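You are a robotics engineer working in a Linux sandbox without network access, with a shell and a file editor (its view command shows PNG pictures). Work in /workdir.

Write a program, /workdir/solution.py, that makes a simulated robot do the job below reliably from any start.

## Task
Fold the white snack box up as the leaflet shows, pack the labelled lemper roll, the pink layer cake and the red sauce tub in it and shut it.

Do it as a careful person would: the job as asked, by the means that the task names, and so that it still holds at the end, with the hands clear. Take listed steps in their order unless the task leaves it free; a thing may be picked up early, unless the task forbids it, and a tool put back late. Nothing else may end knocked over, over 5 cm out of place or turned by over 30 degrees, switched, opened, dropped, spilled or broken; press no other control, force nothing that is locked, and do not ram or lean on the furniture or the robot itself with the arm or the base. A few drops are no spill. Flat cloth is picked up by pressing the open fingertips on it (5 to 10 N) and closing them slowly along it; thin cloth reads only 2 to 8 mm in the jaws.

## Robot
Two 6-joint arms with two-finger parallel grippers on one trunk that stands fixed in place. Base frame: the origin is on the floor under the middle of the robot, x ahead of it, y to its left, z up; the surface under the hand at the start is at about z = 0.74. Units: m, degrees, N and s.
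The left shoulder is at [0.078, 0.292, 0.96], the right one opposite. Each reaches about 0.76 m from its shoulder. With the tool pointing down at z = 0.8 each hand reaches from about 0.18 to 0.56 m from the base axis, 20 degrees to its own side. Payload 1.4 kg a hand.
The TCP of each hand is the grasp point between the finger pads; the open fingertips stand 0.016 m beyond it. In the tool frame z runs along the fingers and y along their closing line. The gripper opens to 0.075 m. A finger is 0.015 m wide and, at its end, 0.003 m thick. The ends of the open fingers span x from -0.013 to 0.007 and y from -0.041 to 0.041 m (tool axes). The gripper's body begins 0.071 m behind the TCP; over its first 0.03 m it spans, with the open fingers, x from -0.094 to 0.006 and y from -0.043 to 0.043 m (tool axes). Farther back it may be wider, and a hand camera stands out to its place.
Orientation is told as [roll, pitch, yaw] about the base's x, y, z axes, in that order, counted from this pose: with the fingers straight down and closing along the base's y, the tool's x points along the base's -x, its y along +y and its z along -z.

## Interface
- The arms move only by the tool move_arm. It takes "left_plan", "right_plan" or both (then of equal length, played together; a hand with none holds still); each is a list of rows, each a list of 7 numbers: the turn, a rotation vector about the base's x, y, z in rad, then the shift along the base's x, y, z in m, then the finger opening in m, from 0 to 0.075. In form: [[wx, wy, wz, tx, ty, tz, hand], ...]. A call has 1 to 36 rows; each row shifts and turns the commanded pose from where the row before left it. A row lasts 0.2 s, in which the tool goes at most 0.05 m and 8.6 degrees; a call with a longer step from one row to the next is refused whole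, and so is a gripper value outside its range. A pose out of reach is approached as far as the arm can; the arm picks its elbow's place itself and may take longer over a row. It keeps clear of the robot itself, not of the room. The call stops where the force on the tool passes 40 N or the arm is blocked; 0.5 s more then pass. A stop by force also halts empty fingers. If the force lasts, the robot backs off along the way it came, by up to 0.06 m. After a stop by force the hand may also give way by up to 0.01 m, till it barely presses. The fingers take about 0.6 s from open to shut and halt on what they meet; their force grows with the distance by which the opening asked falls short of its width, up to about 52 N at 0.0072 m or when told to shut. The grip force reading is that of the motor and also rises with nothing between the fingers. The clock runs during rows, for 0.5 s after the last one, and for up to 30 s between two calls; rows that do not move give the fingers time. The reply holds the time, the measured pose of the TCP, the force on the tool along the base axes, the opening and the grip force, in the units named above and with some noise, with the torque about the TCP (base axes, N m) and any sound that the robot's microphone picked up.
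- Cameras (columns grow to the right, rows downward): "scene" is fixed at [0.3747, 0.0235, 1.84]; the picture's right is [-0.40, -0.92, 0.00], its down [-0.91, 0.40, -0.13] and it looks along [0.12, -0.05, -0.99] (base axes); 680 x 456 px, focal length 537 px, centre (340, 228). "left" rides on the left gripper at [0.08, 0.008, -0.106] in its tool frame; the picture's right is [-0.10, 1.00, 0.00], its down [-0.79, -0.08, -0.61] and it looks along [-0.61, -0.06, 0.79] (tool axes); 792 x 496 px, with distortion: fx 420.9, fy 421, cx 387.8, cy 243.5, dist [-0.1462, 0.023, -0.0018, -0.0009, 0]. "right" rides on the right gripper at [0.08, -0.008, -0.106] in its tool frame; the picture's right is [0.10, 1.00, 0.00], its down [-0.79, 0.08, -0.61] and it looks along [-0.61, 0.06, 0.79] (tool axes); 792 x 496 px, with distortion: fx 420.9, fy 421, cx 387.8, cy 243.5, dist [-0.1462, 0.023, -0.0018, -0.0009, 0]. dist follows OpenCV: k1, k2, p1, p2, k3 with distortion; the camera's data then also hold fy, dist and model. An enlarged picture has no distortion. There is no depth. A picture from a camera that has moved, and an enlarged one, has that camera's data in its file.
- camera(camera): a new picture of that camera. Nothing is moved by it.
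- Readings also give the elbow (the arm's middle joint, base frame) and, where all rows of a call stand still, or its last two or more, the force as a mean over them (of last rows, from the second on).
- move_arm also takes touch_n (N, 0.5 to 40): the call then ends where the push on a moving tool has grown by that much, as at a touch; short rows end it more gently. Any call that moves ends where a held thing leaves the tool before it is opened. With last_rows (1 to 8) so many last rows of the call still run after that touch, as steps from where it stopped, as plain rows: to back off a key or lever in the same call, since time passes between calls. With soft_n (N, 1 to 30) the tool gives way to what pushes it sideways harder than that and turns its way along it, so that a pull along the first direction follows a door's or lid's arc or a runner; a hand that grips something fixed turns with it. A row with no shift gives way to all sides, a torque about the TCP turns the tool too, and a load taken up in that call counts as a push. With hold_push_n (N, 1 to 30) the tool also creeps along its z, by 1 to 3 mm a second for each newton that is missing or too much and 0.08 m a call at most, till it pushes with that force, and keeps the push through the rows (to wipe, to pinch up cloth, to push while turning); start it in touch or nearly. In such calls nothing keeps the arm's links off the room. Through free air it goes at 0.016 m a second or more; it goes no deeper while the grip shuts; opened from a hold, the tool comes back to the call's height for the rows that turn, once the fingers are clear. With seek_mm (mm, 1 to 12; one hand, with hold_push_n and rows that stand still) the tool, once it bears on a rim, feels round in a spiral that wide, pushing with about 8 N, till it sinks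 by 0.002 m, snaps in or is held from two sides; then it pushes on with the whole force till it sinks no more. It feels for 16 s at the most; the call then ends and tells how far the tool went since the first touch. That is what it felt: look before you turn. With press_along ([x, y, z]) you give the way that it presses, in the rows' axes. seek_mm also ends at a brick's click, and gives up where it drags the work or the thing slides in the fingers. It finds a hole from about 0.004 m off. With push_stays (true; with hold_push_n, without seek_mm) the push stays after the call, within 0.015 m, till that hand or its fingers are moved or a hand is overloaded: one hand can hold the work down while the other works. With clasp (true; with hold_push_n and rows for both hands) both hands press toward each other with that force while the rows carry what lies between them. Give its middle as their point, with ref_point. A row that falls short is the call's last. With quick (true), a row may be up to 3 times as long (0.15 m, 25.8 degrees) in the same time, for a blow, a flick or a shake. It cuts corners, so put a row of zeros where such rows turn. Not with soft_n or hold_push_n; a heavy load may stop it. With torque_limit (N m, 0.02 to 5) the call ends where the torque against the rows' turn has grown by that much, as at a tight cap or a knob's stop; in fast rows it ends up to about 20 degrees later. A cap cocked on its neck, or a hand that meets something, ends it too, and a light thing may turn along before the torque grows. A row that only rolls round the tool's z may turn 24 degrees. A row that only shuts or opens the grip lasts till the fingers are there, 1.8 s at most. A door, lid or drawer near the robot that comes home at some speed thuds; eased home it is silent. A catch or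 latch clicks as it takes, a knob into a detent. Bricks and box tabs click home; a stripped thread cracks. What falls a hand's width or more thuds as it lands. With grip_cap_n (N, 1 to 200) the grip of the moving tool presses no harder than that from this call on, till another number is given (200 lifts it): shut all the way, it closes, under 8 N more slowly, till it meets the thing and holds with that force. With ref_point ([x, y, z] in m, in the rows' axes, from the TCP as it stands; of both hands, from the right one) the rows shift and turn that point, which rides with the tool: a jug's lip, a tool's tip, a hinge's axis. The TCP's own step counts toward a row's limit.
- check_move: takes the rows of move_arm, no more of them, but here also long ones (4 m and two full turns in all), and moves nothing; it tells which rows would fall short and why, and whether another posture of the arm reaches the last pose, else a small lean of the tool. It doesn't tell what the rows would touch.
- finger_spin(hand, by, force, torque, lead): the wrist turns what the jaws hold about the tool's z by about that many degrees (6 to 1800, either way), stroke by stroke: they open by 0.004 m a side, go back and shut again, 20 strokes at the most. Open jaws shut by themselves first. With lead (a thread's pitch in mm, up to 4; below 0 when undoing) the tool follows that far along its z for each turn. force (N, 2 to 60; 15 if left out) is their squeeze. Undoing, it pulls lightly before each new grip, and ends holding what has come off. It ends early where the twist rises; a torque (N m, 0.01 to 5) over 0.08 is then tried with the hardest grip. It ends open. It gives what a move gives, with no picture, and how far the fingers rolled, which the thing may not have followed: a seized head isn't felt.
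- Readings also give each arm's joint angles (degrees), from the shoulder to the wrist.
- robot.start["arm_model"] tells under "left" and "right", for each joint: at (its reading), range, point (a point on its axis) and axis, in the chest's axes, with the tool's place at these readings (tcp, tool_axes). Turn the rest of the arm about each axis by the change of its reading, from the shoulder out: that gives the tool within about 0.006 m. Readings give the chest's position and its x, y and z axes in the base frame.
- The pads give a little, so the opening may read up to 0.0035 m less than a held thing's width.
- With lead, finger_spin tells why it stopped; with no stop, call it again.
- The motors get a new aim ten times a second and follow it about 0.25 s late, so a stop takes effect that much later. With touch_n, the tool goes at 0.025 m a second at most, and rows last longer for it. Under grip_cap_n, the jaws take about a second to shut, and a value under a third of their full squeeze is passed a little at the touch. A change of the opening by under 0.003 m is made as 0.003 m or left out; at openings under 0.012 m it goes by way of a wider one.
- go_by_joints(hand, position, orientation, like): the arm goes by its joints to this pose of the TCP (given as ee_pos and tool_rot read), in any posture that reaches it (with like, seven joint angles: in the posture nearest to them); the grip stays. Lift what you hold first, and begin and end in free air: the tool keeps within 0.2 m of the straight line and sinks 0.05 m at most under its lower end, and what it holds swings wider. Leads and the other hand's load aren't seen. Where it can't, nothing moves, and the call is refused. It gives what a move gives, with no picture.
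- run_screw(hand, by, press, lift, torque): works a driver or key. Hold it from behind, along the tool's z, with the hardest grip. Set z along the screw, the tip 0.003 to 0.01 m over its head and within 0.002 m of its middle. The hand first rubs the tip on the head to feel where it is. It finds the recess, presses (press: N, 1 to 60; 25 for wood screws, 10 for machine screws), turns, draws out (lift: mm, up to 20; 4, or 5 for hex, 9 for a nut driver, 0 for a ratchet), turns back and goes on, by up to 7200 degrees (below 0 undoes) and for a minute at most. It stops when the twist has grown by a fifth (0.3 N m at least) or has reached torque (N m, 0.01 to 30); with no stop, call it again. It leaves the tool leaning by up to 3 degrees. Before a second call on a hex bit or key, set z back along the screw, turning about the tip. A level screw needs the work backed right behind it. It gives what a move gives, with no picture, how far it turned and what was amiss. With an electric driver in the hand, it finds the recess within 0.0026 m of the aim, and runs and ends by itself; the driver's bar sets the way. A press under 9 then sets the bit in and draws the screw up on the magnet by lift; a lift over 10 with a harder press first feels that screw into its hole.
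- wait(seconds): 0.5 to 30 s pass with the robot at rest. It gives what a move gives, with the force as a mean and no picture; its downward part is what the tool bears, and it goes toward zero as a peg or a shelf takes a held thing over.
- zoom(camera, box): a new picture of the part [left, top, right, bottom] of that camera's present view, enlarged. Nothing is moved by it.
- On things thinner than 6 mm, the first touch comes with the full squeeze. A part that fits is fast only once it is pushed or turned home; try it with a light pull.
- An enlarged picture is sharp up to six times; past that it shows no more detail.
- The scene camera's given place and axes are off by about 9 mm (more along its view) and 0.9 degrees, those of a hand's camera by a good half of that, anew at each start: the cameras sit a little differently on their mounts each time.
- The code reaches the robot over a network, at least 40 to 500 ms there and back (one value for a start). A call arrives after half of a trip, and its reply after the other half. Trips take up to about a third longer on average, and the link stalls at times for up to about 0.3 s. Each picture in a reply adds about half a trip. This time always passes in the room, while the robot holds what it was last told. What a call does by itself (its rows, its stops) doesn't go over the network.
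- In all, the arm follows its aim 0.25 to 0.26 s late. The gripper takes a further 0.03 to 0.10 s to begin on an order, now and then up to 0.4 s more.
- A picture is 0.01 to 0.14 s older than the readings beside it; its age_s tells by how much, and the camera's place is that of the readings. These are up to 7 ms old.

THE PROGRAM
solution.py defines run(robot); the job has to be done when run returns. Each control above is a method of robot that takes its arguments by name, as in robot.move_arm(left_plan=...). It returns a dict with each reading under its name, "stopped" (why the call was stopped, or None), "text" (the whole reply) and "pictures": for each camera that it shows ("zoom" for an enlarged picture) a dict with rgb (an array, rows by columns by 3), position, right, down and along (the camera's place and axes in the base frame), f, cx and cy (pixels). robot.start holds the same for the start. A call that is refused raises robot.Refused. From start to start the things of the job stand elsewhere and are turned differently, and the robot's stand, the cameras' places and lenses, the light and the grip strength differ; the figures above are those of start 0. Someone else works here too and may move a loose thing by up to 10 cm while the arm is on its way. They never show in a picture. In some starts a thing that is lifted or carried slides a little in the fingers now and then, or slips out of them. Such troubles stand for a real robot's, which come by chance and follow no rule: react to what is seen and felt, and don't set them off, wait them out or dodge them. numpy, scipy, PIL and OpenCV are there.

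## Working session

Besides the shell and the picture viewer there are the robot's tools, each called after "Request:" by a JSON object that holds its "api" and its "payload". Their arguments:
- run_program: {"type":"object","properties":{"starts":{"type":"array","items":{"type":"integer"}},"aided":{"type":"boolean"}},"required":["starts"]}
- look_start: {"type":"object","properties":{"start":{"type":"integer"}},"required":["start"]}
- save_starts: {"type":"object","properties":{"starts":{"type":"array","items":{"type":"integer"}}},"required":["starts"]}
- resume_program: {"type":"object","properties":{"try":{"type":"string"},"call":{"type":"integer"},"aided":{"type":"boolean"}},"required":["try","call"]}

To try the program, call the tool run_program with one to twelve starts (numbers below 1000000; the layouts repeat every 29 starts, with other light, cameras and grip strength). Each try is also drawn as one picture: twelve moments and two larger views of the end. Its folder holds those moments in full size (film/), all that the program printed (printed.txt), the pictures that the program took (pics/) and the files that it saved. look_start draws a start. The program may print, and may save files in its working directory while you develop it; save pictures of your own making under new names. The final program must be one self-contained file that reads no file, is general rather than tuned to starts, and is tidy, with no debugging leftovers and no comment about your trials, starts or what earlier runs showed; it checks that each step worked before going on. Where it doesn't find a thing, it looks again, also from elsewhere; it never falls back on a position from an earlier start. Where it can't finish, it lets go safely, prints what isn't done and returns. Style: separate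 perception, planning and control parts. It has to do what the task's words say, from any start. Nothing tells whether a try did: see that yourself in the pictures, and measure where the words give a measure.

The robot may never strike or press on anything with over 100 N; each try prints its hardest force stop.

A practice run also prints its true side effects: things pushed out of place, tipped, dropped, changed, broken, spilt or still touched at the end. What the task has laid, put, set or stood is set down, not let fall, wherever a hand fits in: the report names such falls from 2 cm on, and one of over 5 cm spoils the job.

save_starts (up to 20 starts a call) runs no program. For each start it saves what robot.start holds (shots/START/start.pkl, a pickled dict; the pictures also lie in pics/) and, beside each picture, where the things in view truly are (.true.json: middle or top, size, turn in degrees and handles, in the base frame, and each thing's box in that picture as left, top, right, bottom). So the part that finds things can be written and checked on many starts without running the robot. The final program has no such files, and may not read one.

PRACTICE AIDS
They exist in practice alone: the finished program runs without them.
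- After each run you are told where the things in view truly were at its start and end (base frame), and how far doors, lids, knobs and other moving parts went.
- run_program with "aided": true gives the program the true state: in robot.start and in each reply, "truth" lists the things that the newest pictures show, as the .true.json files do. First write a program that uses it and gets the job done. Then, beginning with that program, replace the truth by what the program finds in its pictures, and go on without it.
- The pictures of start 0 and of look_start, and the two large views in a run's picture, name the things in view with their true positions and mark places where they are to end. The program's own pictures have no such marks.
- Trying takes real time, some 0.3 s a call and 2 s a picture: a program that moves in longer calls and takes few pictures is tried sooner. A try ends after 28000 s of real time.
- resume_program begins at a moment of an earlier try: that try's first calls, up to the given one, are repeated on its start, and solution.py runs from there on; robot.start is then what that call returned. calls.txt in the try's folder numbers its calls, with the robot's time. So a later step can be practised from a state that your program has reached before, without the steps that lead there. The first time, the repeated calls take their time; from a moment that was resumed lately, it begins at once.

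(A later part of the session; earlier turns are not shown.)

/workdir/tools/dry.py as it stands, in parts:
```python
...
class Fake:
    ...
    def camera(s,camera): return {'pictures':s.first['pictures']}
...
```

```bash
cd /workdir && sed -n 312,445p src/g_job.py; cat dev/R.py; cat /tmp/stub.py
```

```text
                return plan
            if remedy == 'snack':
                self.move_aside(snack, np.vstack([carton_points(self.carton) + y * Y for y in (-0.04, 0, 0.04)]))
            elif remedy == 'box':
                self.fetch_box()
        raise Setback('there is no way to get the %s into the box' % name)

    def pack(self, name):
        for crease in LID_CREASES:
            self.estimate.expect_bend(crease, 0, 0.5)
        self.estimate.expect_bend('back', 89, 1)
        self.look_at_box()
        if not self.carton.near(WORK_PLACE, 0.03, 9):
            self.fetch_box()
        if not self.lies_in_box(name):
            self.move(*self.way_into_box(name), halts=(3, 4), check=self.confirm_box)
            self.retire(*HANDS)
            self.look_at_box()
            if not self.lies_in_box(name):
                raise Setback('the %s is not in the box' % name)
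        del self.loose[name]

    # Bringing the blank to the bench

    def bring_blank(self):
        for _ in range(8):
            self.find_box()
            self.note('blank')
            carton, goal = self.carton, self.bench.flat
            if carton.near(goal, 0.014, 4):
                return
            way = plan_slide_way(carton, carton.towards(goal, 1 / FOLLOWS), self.tabletop)
            strokes = plan_slide(way, self.tabletop)
            if strokes is None:
                way = plan_slide_way(carton, Carton(way[-1].centre, carton.yaw), self.tabletop)
                strokes = plan_drag(way, self.tabletop)
            for hand, aims in strokes.items():
                self.travel(hand, aims[0].withdrawn(0.03))
            self.confirm_box()
            self.arms.follow({hand: [aims[0].relaxed()] + aims for hand, aims in strokes.items()}, pace=0.015)
            self.note('slid')
            self.let_up(*strokes)
            end = carton.towards(way[max(map(len, strokes.values())) - 1], FOLLOWS)
            self.estimate.expect_place(end.centre, end.yaw, 0.02, 6)
        raise Setback('the blank does not follow the fingers')

    def lay_out(self):
        """Leaves the flat blank at its place on the bench, with room round it."""
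        self.make_room()
        if not self.carton.near(self.bench.flat, 0.014, 4):
            self.bring_blank()
            self.make_room()
        self.calibrate(5)
        self.look_at_box()

    # Folding

    def tip_base(self, hand, hold):
        """With the back wall held flat, the base is raised and let down again; gives the tilt that it keeps."""
        side, arms = self.bench.side, self.arms
        push = self.carton.axes[:, 1]
        self.estimate.flat = 'back'
        for squeeze in (9.5, 10.5, 11.5, 11.5):
            self.travel(hand, plan_raising(self.carton, side, squeeze)[0].relaxed().shifted(0.02 * Z - 0.007 * push))
            self.estimate.doubt_place(0.003, 1)
            self.eyes.refine(self.eyes.view(hand))
            aims, down = plan_raising(self.carton, side, squeeze), -2.4 * Z * (self.carton.bends['back'] < 2)
            to_edge = [aims[0].shifted(-0.006 * push).but(force=down), aims[0].but(force=5 * push + down)]
            arms.follow({hand: to_edge}, pace=0.007)
            self.note('edge')
            arms.follow({hand: aims, OTHER[hand]: plan_counter(hold, aims)})
            arms.wait(2)
            self.note('raised')
            off = [aims[-1].relaxed(), aims[-1].relaxed().shifted(-0.09 * push)]
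            arms.follow({hand: off, OTHER[hand]: [hold]}, pace=0.02)
            facing_edge = front_grip(self.carton.bent({'back': 22}), side, -92, 0.05, 23).withdrawn(0.06)
            arms.follow({hand: [facing_edge]}, pace=0.03)
            tilt = self.eyes.measure_bend(self.eyes.view(hand), 'back', 0, 45)
            self.note('tilt %s' % tilt)
            if tilt is not None and tilt > 18.5:
                return tilt
        self.estimate.flat = 'base'
        raise Setback('the base did not come up')

    def overfold_back_wall(self, hand):
        """The hand on the front wall slides the blank aside and folds the base over; the other one gives it a start."""
        bench, arms, holder = self.bench, self.arms, OTHER[hand]
        aside, hold = bench.tipped.bent({'back': 50}), lid_hold(bench)
        arms.follow({hand: plan_leading(bench.side, self.carton, aside, 3, 0)}, pace=0.02)
        self.estimate.expect_place(aside.centre, aside.yaw, 0.012, 4)
        self.note('aside')
        self.travel(holder, hold.withdrawn(0.03))
        arms.follow({holder: [hold.relaxed(), hold]})
        self.note('lid held')
        tipping, overfolding = plan_tipping(bench), plan_overfolding(bench)
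        arms.follow({hand: tipping, holder: plan_counter(hold, tipping)})
        self.note('tipped')
        arms.follow({hand: overfolding[:1], holder: [hold]})
        self.estimate.expect_bend('back', 89, 3)
        self.let_up(holder)
        self.retire(holder)
        self.note('alone')
        arms.follow({hand: overfolding[1:]}, pace=0.02)
        arms.wait(15)
        self.note('overfolded')
        self.check_card(hand)

    def raise_walls(self):
        """Folds the back wall and the front wall, and turns the box with its front toward the robot."""
        bench, side, arms = self.bench, self.bench.side, self.arms
        self.look_at_box()
        if not self.carton.near(bench.flat, 0.025, 7):
            self.lay_out()
        hand, holder, hold = HAND_AT[-side], HAND_AT[side], back_wall_hold(self.carton, side)
        self.travel(holder, hold.withdrawn(0.03))
        self.confirm_box()
        arms.follow({holder: [hold.relaxed(), hold]})
        tilt = self.tip_base(hand, hold)
        around = front_grip(self.carton, side, -92, 0.05, max(45 - tilt, 0))
        grip = front_grip(self.carton.bent({'back': 45}), side)
        arms.follow({hand: [around.withdrawn(0.04), around, grip.but(opening=0.012)]})
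        self.shut_on_card(hand, [grip])
        self.estimate.expect_bend('back', 45, 3)
        self.let_up(holder)
        self.retire(holder)
        self.note('pinched')
        self.overfold_back_wall(hand)
        arms.follow({hand: plan_front_wall(bench)}, pace=0.02)
        arms.wait(10)
        self.note('front bent')
        eased = bench.turned.bent({'front': 76})
        arms.follow({hand: plan_turning(bench) + [front_grip(eased, side)]}, pace=0.02)
        self.note('turned')
        self.check_card(hand)
"""step runner with logging for the whole pipeline"""
import pickle,sys,time,os,traceback,contextlib,glob
from H import *
SN={'lemper roll':'labelled lemper roll','layer cake':'pink layer cake','sauce tub':'red sauce tub'}
class Run:
    def __init__(s,robot,mark=None):
        if mark:
            m=pickle.load(open('/workdir/runs/'+mark+'.pkl','rb')); s.spy=Spy(robot,m['n'],m['start'],m['true'],m['box']); s.spy.things=m['things']; s.J=m['J']
            s.J.arms.robot=s.J.eyes.robot=s.spy
        else:
            s.spy=Spy(robot); s.J=Job(s.spy)
        s.A,s.E,s.I=s.J.arms,s.J.estimate,s.J.eyes; s.last=dict(s.spy.true); s.k=0; s.said={}; s.hook()
    def hook(s):
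        s.J.note=s.note
        def refine(view,*a,**k):
            f=Eyes.refine(s.I,view,*a,**k); s.k+=1
            g=f or s.E.fit_carton(view,s.E.robot_cover(view),s.E.x,a[0] if a else NEAR_SEARCH)
            print('[%d%s %s%s]'%(s.k,view.camera[0],g and '%.2f w%d'%(g.score,g.weight.sum()),'' if f else ' REJECTED'),end=''); Image.fromarray(draw_fit(view,g,s.E.robot_cover(view))).save('fit%02d.jpg'%s.k); return f
        s.I.refine=refine
    def mark(s,name):
        J=s.J; J.arms.robot=J.eyes.robot=None; del J.note,s.I.refine
        pickle.dump(dict(n=s.spy.n,start=s.spy.start,true=s.spy.true,box=s.spy.box,things=s.spy.things,J=J),open('%s.pkl'%name,'wb'))
        J.arms.robot=J.eyes.robot=s.spy; s.hook(); print('MARK',name,'call',s.spy.n,'t=%.0f'%getattr(s.spy,'time',0))
    def note(s,text):
        C=s.E.carton()
        if text.startswith('setback'): print('!!',' < '.join('%s:%d'%(x.name,x.lineno) for x in traceback.extract_tb(sys.exc_info()[2])[:0:-1]))
        if text.startswith('measured'):
            k=eval(text[9:text.rindex(' ')]) if '(' in text else text.split()[1]; v=text.split()[-1]; text='measured %s %s true %s'%(tag(k),v[:4],s.spy.angles(k))
        if not text.startswith(('snacks','seen','gripped','set down','trouble','has force')): Lab.note(s,text)
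        else:
            print('#%d %s'%(s.spy.n,text),end='')
            for n,k in s.J.loose.items():
                t=s.spy.things.get(SN[n]); key=(tuple(k.foot),t and tuple(t['centre'])); same=s.said.get(n)==key; s.said[n]=key
                if t and not same: print(' %s at %s err(%.0f,%.0f,%.0f) z%.0f tilt%s'%(n[-4:],(np.array(t['centre'][:2])*1e3).round().astype(int),*((k.foot-t['centre'])[:2]*1e3),0 if k.round else wrap(k.yaw-t['yaw'],180),(t['centre'][2]-TABLE-k.size[2]/2)*1e3,t.get('tilt')),end='')
            print(' open',[round(s.A.opening(h)*1e3,1) for h in HANDS])
        if text=='looked':
            bad=['%s %.0f/%.0f'%(tag(k),C.bends[k],v) for k,v in s.spy.true.items() if abs(C.bends[k]-v)>5 and k in s.spy.seen]
            if bad: print('      est/true',', '.join(bad))
def main(robot,last=99,mark=None):
    """mark='075/13': go on after step 13 of run 075 at this start"""
    with open('log.txt','w',buffering=1) as f, contextlib.redirect_stdout(f):
        R=Run(robot,mark and mark.replace('/','_start%s/'%os.getcwd().split('start')[-1])); first=int(mark.split('/')[1])+1 if mark else 0; res='ok'
        for i,(name,step) in list(enumerate(job_steps(R.J)))[first:last+1]:
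            print('==',i,name)
            try: R.J.persist(step); R.mark(i)
            except Exception as e:
                print('!!',' < '.join('%s:%d'%(x.name,x.lineno) for x in traceback.extract_tb(e.__traceback__)[:1:-1]),repr(e)); res='FAILED in %d %s at call %d: %r'%(i,name,R.spy.n,e); R.I.view('scene'); R.note('failed'); break
            if i==0: T=R.J.tabletop; print('side',R.J.bench.side); m=np.dstack([T.bare*90+(T.extent>0)*60,(T.extent>0)*100,T.covered*80]).astype(np.uint8); m[T.cells(T.fixtures)]=255; Image.fromarray(m[::-1,::-1]).save('map.png')
        R.I.view('scene'); print('END',res,'|',R.spy.angles())
    print(res,'| setbacks',open('log.txt').read().count('setback:'),'|',R.spy.angles(*[k for k in ('lid','flap') if k in R.spy.true]))
import sys,os; sys.path.insert(0,'/workdir/dev')
from R import *
def run(robot): main(robot)
```

```bash
cd /workdir && sed -n 75,100p runs/130_start256/calls.txt | cut -c1-260; cat runs/130_start256/printed.txt; ls runs/130_start256 | head
```

```text
75 117.9 s go_by_joints
76 118.1 s camera
77 118.4 s zoom
78 118.7 s zoom
79 123.2 s move_arm
80 123.4 s camera
81 124.9 s move_arm
82 125.1 s camera
83 126.6 s move_arm
84 127.5 s move_arm
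85 130.3 s move_arm
86 138.2 s move_arm
87 141.9 s move_arm
88 143.6 s move_arm
89 145.0 s move_arm
90 147.5 s move_arm
91 150.3 s move_arm
92 150.5 s zoom
93 150.8 s zoom
94 151.2 s zoom
95 151.7 s zoom
96 152.1 s camera
97 152.4 s camera
98 154.8 s move_arm
99 155.6 s go_by_joints
100 157.9 s move_arm
Trying again: the layer cake is not in the fingers.
Trying again: stopped in row 9 (right hand): the held thing left the tool; the commanded pose is now the measured one.
The box is folded, packed and shut.
calls.txt
film
film.png
pics
printed.txt
solution.py
```

```bash
cd /workdir && cat > /tmp/idle.py <<'EOF'
def run(robot):
    r = robot.start
    print({k: r[k] for k in ('time_s','left_opening','left_grip_force','right_opening','right_grip_force','right_ee_pos','left_ee_pos')})
    r = robot.camera(camera='scene')
    for t in r.get('truth', []):
        if 'cake' in t.get('name', ''): print(t)
EOF
cp /tmp/idle.py solution.py; awk '{print}' runs/130_start256/calls.txt | sed -n 100,400p | awk '{printf "%s:%s:%s ", $1,$2,substr($4,1,4)}' | cut -c1-3500
```

```text
100:157.9:move 101:158.1:zoom 102:160.7:move 103:163.1:move 104:163.2:came 105:163.5:zoom 106:163.8:zoom 107:164.3:came 108:164.6:zoom 109:170.1:move 110:173.3:move 111:173.5:zoom 112:179.8:move 113:181.2:move 114:184.8:move 115:187.9:move 116:188.0:came 117:188.3:zoom 118:193.5:move 119:196.1:move 120:196.2:zoom 121:200.6:move 122:202.1:move 123:205.2:move 124:208.2:move 125:208.3:came 126:208.7:zoom 127:214.1:move 128:216.9:move 129:217.0:zoom 130:222.6:move 131:224.1:move 132:226.5:move 133:230.0:move 134:230.2:came 135:230.6:zoom 136:234.1:move 137:237.2:move 138:237.4:zoom 139:240.2:move 140:241.7:move 141:244.4:move 142:247.7:move 143:247.9:came 144:248.3:zoom 145:248.6:came 146:249.0:zoom 147:249.3:zoom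 148:249.8:came 149:250.2:zoom 150:250.5:zoom 151:251.0:zoom 152:251.4:zoom 153:251.8:zoom 154:252.3:came 155:252.8:came 156:255.2:move 157:257.5:move 158:257.7:zoom 159:260.2:move 160:262.5:move 161:262.7:came 162:263.1:zoom 163:263.4:zoom 164:266.8:move 165:266.9:came 166:269.8:move 167:270.0:came 168:273.4:move 169:273.6:came 170:275.8:move 171:276.0:came 172:279.7:move 173:279.9:came 174:283.7:move 175:286.9:move 176:287.0:came 177:289.9:move 178:290.1:came 179:293.8:move 180:294.0:came 181:296.1:move 182:296.2:came 183:299.9:move 184:300.1:came 185:304.0:move 186:304.1:zoom 187:304.5:zoom 188:307.9:move 189:308.1:zoom 190:311.1:move 191:314.6:move 192:314.7:came 193:317.5:move 194:322.4:move 195:325.1:wait 196:327.2:move 197:329.1:move 198:329.2:came 199:332.6:move 200:334.8:move 201:336.9:move 202:340.3:move 203:342.8:move 204:345.9:move 205:348.2:move 206:351.9:move 207:353.4:move 208:355.1:move 209:358.1:move 210:360.8:move 211:376.5:wait 212:384.4:move 213:395.1:wait 214:400.8:move 215:403.6:move 216:406.8:move 217:407.0:zoom 218:407.4:zoom 219:408.2:zoom 220:408.6:zoom 221:412.7:move 222:412.9:zoom 223:414.5:move 224:416.9:move 225:419.8:move 226:419.9:zoom 227:424.0:move 228:432.1:move 229:433.6:move 230:433.8:zoom 231:434.6:zoom 232:437.0:move 233:444.9:move 234:446.0:move 235:446.2:came 236:450.6:move 237:452.1:move 238:454.6:move 239:457.3:move 240:457.5:zoom 241:462.9:move 242:470.8:move 243:472.5:move 244:472.7:zoom 245:473.6:zoom 246:476.1:move 247:484.0:move 248:485.1:move 249:485.3:came 250:486.2:zoom 251:489.6:move 252:494.9:move 253:495.0:zoom 254:495.5:zoom 255:497.4:move 256:499.3:move 257:500.8:move 258:502.7:move 259:509.0:move 260:513.2:move 261:514.5:move 262:515.3:move 263:518.0:move 264:520.2:move 265:522.3:move 266:524.8:move 267:527.7:move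 268:530.5:move 269:530.7:zoom 270:534.9:move 271:536.8:move 272:538.3:move 273:540.2:move 274:547.0:move 275:550.6:move 276:551.9:move 277:553.2:move 278:554.0:move 279:556.8:move 280:559.0:move 281:561.1:move 282:563.2:move 283:566.2:move 284:569.0:move 285:572.0:move 286:575.4:move 287:578.9:move 288:579.1:zoom 289:579.4:zoom 290:582.3:move 291:582.5:came 292:584.1:move 293:584.3:came 294:585.9:move 295:586.8:move 296:589.4:move 297:590.3:move 298:595.6:move 299:595.8:zoom 300:599.0:move 301:599.2:zoom 302:601.8:move 303:603.1:move 304:604.0:move 305:606.5:move 306:610.5:move 307:611.4:go_b 308:611.6:zoom 309:612.0:zoom 310:612.3:zoom 311:612.7:zoom 312:613.0:zoom 313:613.4:came 314:613.8:came 315:614.3:zoom 316:614.6:zoom 317:615.1:zoom 318:615.5:zoom 319:615.9:zoom 320:616.3:came 321:616.8:came 322:619.2:move 323:621.5:move 324:622.4:go_b 325:622.6:zoom 326:625.9:move 327:626.0:came 328:627.9:move 329:628.0:came 330:629.6:move 331:630.5:move 332:633.2:move 333:6
```

Request:
{"api": "resume_program", "payload": {"try": "130_start256", "call": 91, "aided": true}}

```text
start 256: the program ran to its end; ended at 151 s after 1 calls; force stops 0; side effects: sb cake broken; picture: runs/133_start256/film.png
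truly, at the start (base frame, m): white snack box middle [0.46, -0.228, 0.741], turned -72.0 degrees; labelled lemper roll middle [0.509, 0.155, 0.757], turned 0.0 degrees; white snack box inside top [0.464, -0.226, 0.743], turned -72.0 degrees; pink layer cake middle [0.685, 0.034, 0.751], turned -47.0 degrees; red sauce tub middle [0.491, -0.54, 0.753], turned 104.0 degrees; white snack box front wall middle [0.371, -0.257, 0.741], turned to 0.0 degrees (shut 90.0, open 0.0); white snack box left front ear middle [0.334, -0.14, 0.741], turned to -0.0 degrees (shut 90.0, open 0.0); white snack box right front ear middle [0.41, -0.373, 0.741], turned to -0.0 degrees (shut 90.0, open 0.0); white snack box left outer wall middle [0.42, -0.103, 0.741], turned to 0.0 degrees (shut 90.0, open 0.0); white snack box left wall top middle [0.409, -0.069, 0.741], turned to 0.0 degrees (shut 90.0, open 0.0); white snack box right outer wall middle [0.501, -0.352, 0.741], turned to 0.0 degrees (shut 90.0, open 0.0); white snack box left inner wall middle [0.398, -0.035, 0.741], turned to 0.0 degrees (shut 90.0, open 0.0); white snack box right wall top middle [0.512, -0.386, 0.741], turned to 0.0 degrees (shut 90.0, open 0.0); white snack box back wall middle [0.55, -0.199, 0.741], turned to -0.0 degrees (shut 90.0, open 0.0); white snack box left back ear middle [0.511, -0.083, 0.741], turned to 0.0 degrees (shut 90.0, open 0.0); white snack box right inner wall middle [0.523, -0.42, 0.741], turned to 0.0 degrees (shut 90.0, open 0.0)
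truly, at the end (base frame, m): white snack box middle [0.46, -0.228, 0.741], turned -72.0 degrees; labelled lemper roll middle [0.556, 0.353, 0.757], turned 6.0 degrees; white snack box inside top [0.464, -0.226, 0.743], turned -72.0 degrees; pink layer cake middle [0.431, -0.458, 0.751], turned -56.0 degrees; red sauce tub middle [0.491, -0.54, 0.753], turned 104.0 degrees; white snack box right front ear middle [0.41, -0.373, 0.741], turned to -0.0 degrees (shut 90.0, open 0.0); white snack box front wall middle [0.371, -0.257, 0.741], turned to 0.0 degrees (shut 90.0, open 0.0); white snack box right outer wall middle [0.501, -0.352, 0.741], turned to 0.0 degrees (shut 90.0, open 0.0); white snack box right wall top middle [0.512, -0.386, 0.741], turned to 0.0 degrees (shut 90.0, open 0.0); white snack box right inner wall middle [0.523, -0.42, 0.741], turned to 0.0 degrees (shut 90.0, open 0.0); white snack box left front ear middle [0.334, -0.14, 0.741], turned to -0.0 degrees (shut 90.0, open 0.0); white snack box right back ear middle [0.586, -0.316, 0.741], turned to 0.0 degrees (shut 90.0, open 0.0); white snack box left outer wall middle [0.42, -0.103, 0.741], turned to 0.0 degrees (shut 90.0, open 0.0); white snack box back wall middle [0.55, -0.199, 0.741], turned to -0.0 degrees (shut 90.0, open 0.0); white snack box left wall top middle [0.409, -0.069, 0.741], turned to 0.0 degrees (shut 90.0, open 0.0); white snack box left inner wall middle [0.398, -0.035, 0.741], turned to 0.0 degrees (shut 90.0, open 0.0)
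truly, parts that move: white snack box front wall turns from 90 (shut) to 0 (open) degrees: 0 at the start, 0 to 0 on the way, 0 at the end; white snack box left front ear turns from 90 (shut) to 0 (open) degrees: -0 at the start, -0 to -0 on the way, -0 at the end; white snack box right front ear turns from 90 (shut) to 0 (open) degrees: -0 at the start, -0 to -0 on the way, -0 at the end; white snack box left outer wall turns from 90 (shut) to 0 (open) degrees: 0 at the start, 0 to 0 on the way, 0 at the end; white snack box left wall top turns from 90 (shut) to 0 (open) degrees: 0 at the start, 0 to 0 on the way, 0 at the end; white snack box right outer wall turns from 90 (shut) to 0 (open) degrees: 0 at the start, 0 to 0 on the way, 0 at the end; white snack box left inner wall turns from 90 (shut) to 0 (open) degrees: 0 at the start, 0 to 0 on the way, 0 at the end; white snack box right wall top turns from 90 (shut) to 0 (open) degrees: 0 at the start, 0 to 0 on the way, 0 at the end
{'time_s': 150.3, 'left_opening': 0.0749, 'left_grip_force': 0.1, 'right_opening': 0.0749, 'right_grip_force': 0.1, 'right_ee_pos': [0.2802, -0.3905, 0.9437], 'left_ee_pos': [0.2506, 0.4028, 0.9476]}
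{'name': 'pink layer cake', 'centre': [0.431, -0.458, 0.751], 'size': [0.032, 0.06, 0.022], 'yaw': -56.0, 'tilt': 0, 'foot_top_z': [0.74, 0.762]}
```

Request:
{"api": "resume_program", "payload": {"try": "130_start256", "call": 86, "aided": true}}

```text
start 256: the program ran to its end; ended at 139 s after 1 calls; force stops 0; side effects: sb cake is still touched; picture: runs/134_start256/film.png
truly, at the start (base frame, m): white snack box middle [0.46, -0.228, 0.741], turned -72.0 degrees; labelled lemper roll middle [0.509, 0.155, 0.757], turned 0.0 degrees; white snack box inside top [0.464, -0.226, 0.743], turned -72.0 degrees; pink layer cake middle [0.685, 0.034, 0.751], turned -47.0 degrees; red sauce tub middle [0.491, -0.54, 0.753], turned 104.0 degrees; white snack box front wall middle [0.371, -0.257, 0.741], turned to 0.0 degrees (shut 90.0, open 0.0); white snack box left front ear middle [0.334, -0.14, 0.741], turned to -0.0 degrees (shut 90.0, open 0.0); white snack box right front ear middle [0.41, -0.373, 0.741], turned to -0.0 degrees (shut 90.0, open 0.0); white snack box left outer wall middle [0.42, -0.103, 0.741], turned to 0.0 degrees (shut 90.0, open 0.0); white snack box left wall top middle [0.409, -0.069, 0.741], turned to 0.0 degrees (shut 90.0, open 0.0); white snack box right outer wall middle [0.501, -0.352, 0.741], turned to 0.0 degrees (shut 90.0, open 0.0); white snack box left inner wall middle [0.398, -0.035, 0.741], turned to 0.0 degrees (shut 90.0, open 0.0); white snack box right wall top middle [0.512, -0.386, 0.741], turned to 0.0 degrees (shut 90.0, open 0.0); white snack box back wall middle [0.55, -0.199, 0.741], turned to -0.0 degrees (shut 90.0, open 0.0); white snack box left back ear middle [0.511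, -0.083, 0.741], turned to 0.0 degrees (shut 90.0, open 0.0); white snack box right inner wall middle [0.523, -0.42, 0.741], turned to 0.0 degrees (shut 90.0, open 0.0)
truly, at the end (base frame, m): white snack box middle [0.46, -0.228, 0.741], turned -72.0 degrees; labelled lemper roll middle [0.556, 0.353, 0.757], turned 6.0 degrees; white snack box inside top [0.464, -0.226, 0.743], turned -72.0 degrees; pink layer cake middle [0.502, -0.309, 0.773], turned -47.0 degrees; red sauce tub middle [0.491, -0.54, 0.753], turned 104.0 degrees; white snack box right outer wall middle [0.501, -0.352, 0.741], turned to 0.0 degrees (shut 90.0, open 0.0); white snack box right wall top middle [0.512, -0.386, 0.741], turned to 0.0 degrees (shut 90.0, open 0.0); white snack box right back ear middle [0.586, -0.316, 0.741], turned to 0.0 degrees (shut 90.0, open 0.0); white snack box right front ear middle [0.41, -0.373, 0.741], turned to -0.0 degrees (shut 90.0, open 0.0); white snack box right inner wall middle [0.523, -0.42, 0.741], turned to 0.0 degrees (shut 90.0, open 0.0); white snack box back wall middle [0.55, -0.199, 0.741], turned to -0.0 degrees (shut 90.0, open 0.0); white snack box front wall middle [0.371, -0.257, 0.741], turned to 0.0 degrees (shut 90.0, open 0.0); white snack box right lid wing middle [0.673, -0.276, 0.741], turned to 0.0 degrees (shut 90.0, open 0.0); white snack box lid middle [0.638, -0.17, 0.741], turned to -0.0 degrees (shut 90.0, open 0.0); white snack box left outer wall middle [0.42, -0.103, 0.741], turned to 0.0 degrees (shut 90.0, open 0.0); white snack box left back ear middle [0.511, -0.083, 0.741], turned to 0.0 degrees (shut 90.0, open 0.0)
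truly, parts that move: white snack box front wall turns from 90 (shut) to 0 (open) degrees: 0 at the start, 0 to 0 on the way, 0 at the end; white snack box left front ear turns from 90 (shut) to 0 (open) degrees: -0 at the start, -0 to -0 on the way, -0 at the end; white snack box right front ear turns from 90 (shut) to 0 (open) degrees: -0 at the start, -0 to -0 on the way, -0 at the end; white snack box left outer wall turns from 90 (shut) to 0 (open) degrees: 0 at the start, 0 to 0 on the way, 0 at the end; white snack box left wall top turns from 90 (shut) to 0 (open) degrees: 0 at the start, 0 to 0 on the way, 0 at the end; white snack box right outer wall turns from 90 (shut) to 0 (open) degrees: 0 at the start, 0 to 0 on the way, 0 at the end; white snack box left inner wall turns from 90 (shut) to 0 (open) degrees: 0 at the start, 0 to 0 on the way, 0 at the end; white snack box right wall top turns from 90 (shut) to 0 (open) degrees: 0 at the start, 0 to 0 on the way, 0 at the end
{'time_s': 138.2, 'left_opening': 0.0749, 'left_grip_force': 0.1, 'right_opening': 0.027, 'right_grip_force': 5.2, 'right_ee_pos': [0.4935, -0.3227, 0.7964], 'left_ee_pos': [0.2506, 0.4027, 0.9476]}
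{'name': 'pink layer cake', 'centre': [0.502, -0.309, 0.773], 'size': [0.032, 0.06, 0.022], 'yaw': -47.0, 'tilt': 1, 'foot_top_z': [0.761, 0.784]}
```

```bash
cd /workdir && grep -n "class Grip" -A135 src/d_plan.py
```

```text
618:class Grip:
619-    """How a hand has a snack: its heading from the snack's length, its lean that way, its tilt across it,
620-    and how far it stays short of the snack's middle."""
621-
622-    def __init__(self, hand, heading, lean, tilt=0.0, short=0.0):
623-        self.hand, self.heading, self.lean, self.tilt, self.short = hand, heading, lean, tilt, short
624-
625-    def by_ends(self, snack):
626-        return not snack.round and abs(sind(self.heading)) > 0.75
627-
628-    def width(self, snack):
629-        return snack.size[int(self.by_ends(snack))]
630-
631-    def aim(self, snack, spare):
632-        """The aim on a snack, with the fingers `spare` wider than it."""
633-        ahead = turn(Z, snack.yaw + self.heading) @ Y
634-        axes = turn(ahead, self.tilt) @ tool_frame(pointing(ahead, self.lean), x=-ahead)
635-        height = 0.0165 + 0.03 * abs(sind(self.tilt))
636-        return Aim(snack.foot + height * Z - self.short * ahead, axes,
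637-                   float(np.clip(self.width(snack) + spare, 0, OPEN)), GRASP)
638-
639-    def shut(self, snack):
640-        """Soft food gives most along its length; taken by its ends, it is squeezed by a set amount at the most."""
641-        return self.aim(snack, -0.005 if self.by_ends(snack) else -OPEN)
642-
643-    def bite(self, snack):
644-        """How far the higher fingertip comes down the snack's side."""
645-        aim = self.aim(snack, 0)
646-        tips = [aim.point + aim.axes @ (pad(aim.opening, side) - aim.offset) for side in (1, -1)]
647-        return snack.foot[2] + snack.size[2] - max(tip[2] for tip in tips)
648-
649-    def held(self, snack, aim):
650-        """The snack as it lies in a hand that is at an aim."""
651-        moved = snack.at(snack.foot, bearing(-aim.axes[:, 0]) - 90 - self.heading)
652-        return moved.at(moved.foot + aim.point - self.shut(moved).point, moved.yaw)
653-
654-    def approach(self, snack):
655-        aim = self.aim(snack, 0.036)
656-        return [aim.withdrawn(d) for d in (HOVER, HOVER / 2, 0)]
657-
658-    def carry(self, stations):
659-        """Aims through places of the snack; the wrist turns the way that its range allows."""
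660-        def roll(snack):
661-            return wrap(snack.yaw + self.heading + 90 - bearing(snack.foot - SHOULDER[self.hand]))
662-
663-        aims = []
664-        for a, b in zip(stations, stations[1:]):
665-            count = 1 + int(max(np.linalg.norm(b.foot - a.foot) / 0.045, abs(roll(b) - roll(a)) / 25))
666-            for share in np.linspace(0, 1, count + 1)[1:]:
667-                foot = a.foot + share * (b.foot - a.foot)
668-                yaw = roll(a) + share * (roll(b) - roll(a)) + bearing(foot - SHOULDER[self.hand]) - 90 - self.heading
669-                aims.append((a.at(foot, yaw), self.shut(a.at(foot, yaw))))
670-        return aims
671-
672-    def can_carry(self, stations, obstacles):
673-        carried = self.carry(stations)
674-        return (feasible(self.hand, [aim for _, aim in carried], obstacles, 0.001) and
675-                all(gap([snack.placed(snack.body)], obstacles, 0.004) >= 0.004 for snack, _ in carried[:-1]))
676-
677-    def passes(self, stations, points, berth):
678-        """Whether the arm keeps a berth from some points on its way through the stations."""
679-        return all(gap(robot_pieces(self.hand, aim.joints(self.hand), aim.opening), points, berth) >= berth
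680-                   for _, aim in self.carry(stations))
681-
682-
683-def lifted(snack, height):
684-    return snack.at(vec(*snack.foot[:2], TABLE + height), snack.yaw)
685-
686-
687-def hands_for(snack):
688-    return sorted(HANDS, key=lambda hand: np.linalg.norm(snack.foot - SHOULDER[hand]))
689-
690-
691-def packing_grips(snack, obstacles):
692-    """The grips on a snack that will also fit into the box, each with its slot."""
693-    for hand in hands_for(snack):
694-        for slot in SLOTS[snack.name]:
695-            handy = bearing(outward(hand, snack.foot)) - 90 - snack.yaw
696-            for heading in ([handy + d for d in (0, 30, -30, 60, -60, 90, -90)] if snack.round else (90, 270)):
697-                grip = Grip(hand, heading, *slot[3:])
698-                if feasible(hand, grip.approach(snack), obstacles):
699-                    yield grip, slot[:3]
700-
701-
702-def surely_packable(snack, obstacles):
703-    """Whether there is a grip for packing a snack even if it comes to stand a little off its place."""
704-    return all(any(packing_grips(snack.at(snack.foot + shift * X, snack.yaw + twist), obstacles))
705-               for shift, twist in ((-0.008, 4), (-0.008, -4), (0.008, 0)))
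706-
707-
708-def plan_packing(snack, carton, obstacles, skip=0):
709-    """A grip and the snack's stations: low to the box, up, over its wall and down into the snack's slot."""
710-    for grip, (x, y, heading) in islice(packing_grips(snack, obstacles), skip, None):
711-        yaw = carton.yaw + heading - grip.heading
712-        over, within, slot = (snack.at(carton.at(x, y - back, z), yaw) for back, z in ((20, 0), (8, 40), (0, 3)))
713-        asides = [snack.at(carton.at(-x * SIDE[grip.hand], y), yaw) for x, y in ((165, -25), (200, -35))] + [snack]
714-        for berth, high, aside, low in product((0.025, 0.012), (0.1, 0.082), asides, (0.015, 0.048)):
715-            stations = [snack, lifted(snack, low), lifted(aside, low), lifted(aside, high),
716-                        lifted(over, high), within, slot]
717-            if grip.can_carry(stations, obstacles) and grip.passes(stations[:4], carton_points(carton), berth):
718-                return grip, stations
719-    return None
720-
721-
722-def any_grips(snack, obstacles):
723-    """All grips that reach a snack: those by its ends and the squarest first."""
724-    headings = ([(h, 0) for h in range(0, 360, 30)] if snack.round else
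725-                [(h + d, abs(d) / 8) for h in (90, 270) for d in (0, 12, -12)]
726-                + [(h + d, abs(d) / 15 + 6) for h in (0, 180) for d in (0, 15, -15, 30, -30)])
727-    postures = ([(lean, tilt, 0) for lean in (-30, -15, 0, 15, 28, 38, 46) for tilt in (0, 6, -6, 12, -12)]
728-                + [(49, 0, share) for share in (0, 0.5, 0.85)])
729-    grips = [(cost + abs(tilt) / 10 + abs(lean - 15) / 25 + 24 * share ** 2 + rank,
730-              Grip(hand, heading, lean, tilt, share * snack.size[int(abs(sind(heading)) < 0.75)] / 2))
731-             for rank, hand in enumerate(hands_for(snack)) for heading, cost in headings
732-             for lean, tilt, share in postures]
733-    return (grip for _, grip in sorted(grips, key=lambda pair: pair[0])
734-            if grip.bite(snack) > 0.006 and feasible(grip.hand, grip.approach(snack), obstacles))
735-
736-
737-def crowding(feet, swept, others):
738-    """How far places fall short of leaving room for the work and for fingers between the snacks."""
739-    short = np.maximum(0.05 - cKDTree(swept[:, :2]).query(feet[..., :2])[0], 0)
740-    return short + sum(np.maximum(0.095 - np.linalg.norm(feet - other.foot, axis=-1), 0) for other in others)
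741-
742-
743-def lowest_way(grip, snack, parked, obstacles):
744-    """Stations from one place to another: just off the bare table, but well above anything that lies on it."""
745-    for height, clearance in ((0.012, 0.02), (0.03, 0.02), (0.045, 0.004)):
746-        stations = [snack, lifted(snack, height), lifted(parked, height), parked]
747-        passage = np.vstack([station.placed(station.body) for station in stations[1:3]])
748-        if gap([passage], obstacles) >= clearance and grip.can_carry(stations, obstacles):
749-            return stations
750-    return None
751-
752-
753-def plan_parking(snack, others, swept, tabletop, obstacles, skip=0):
```

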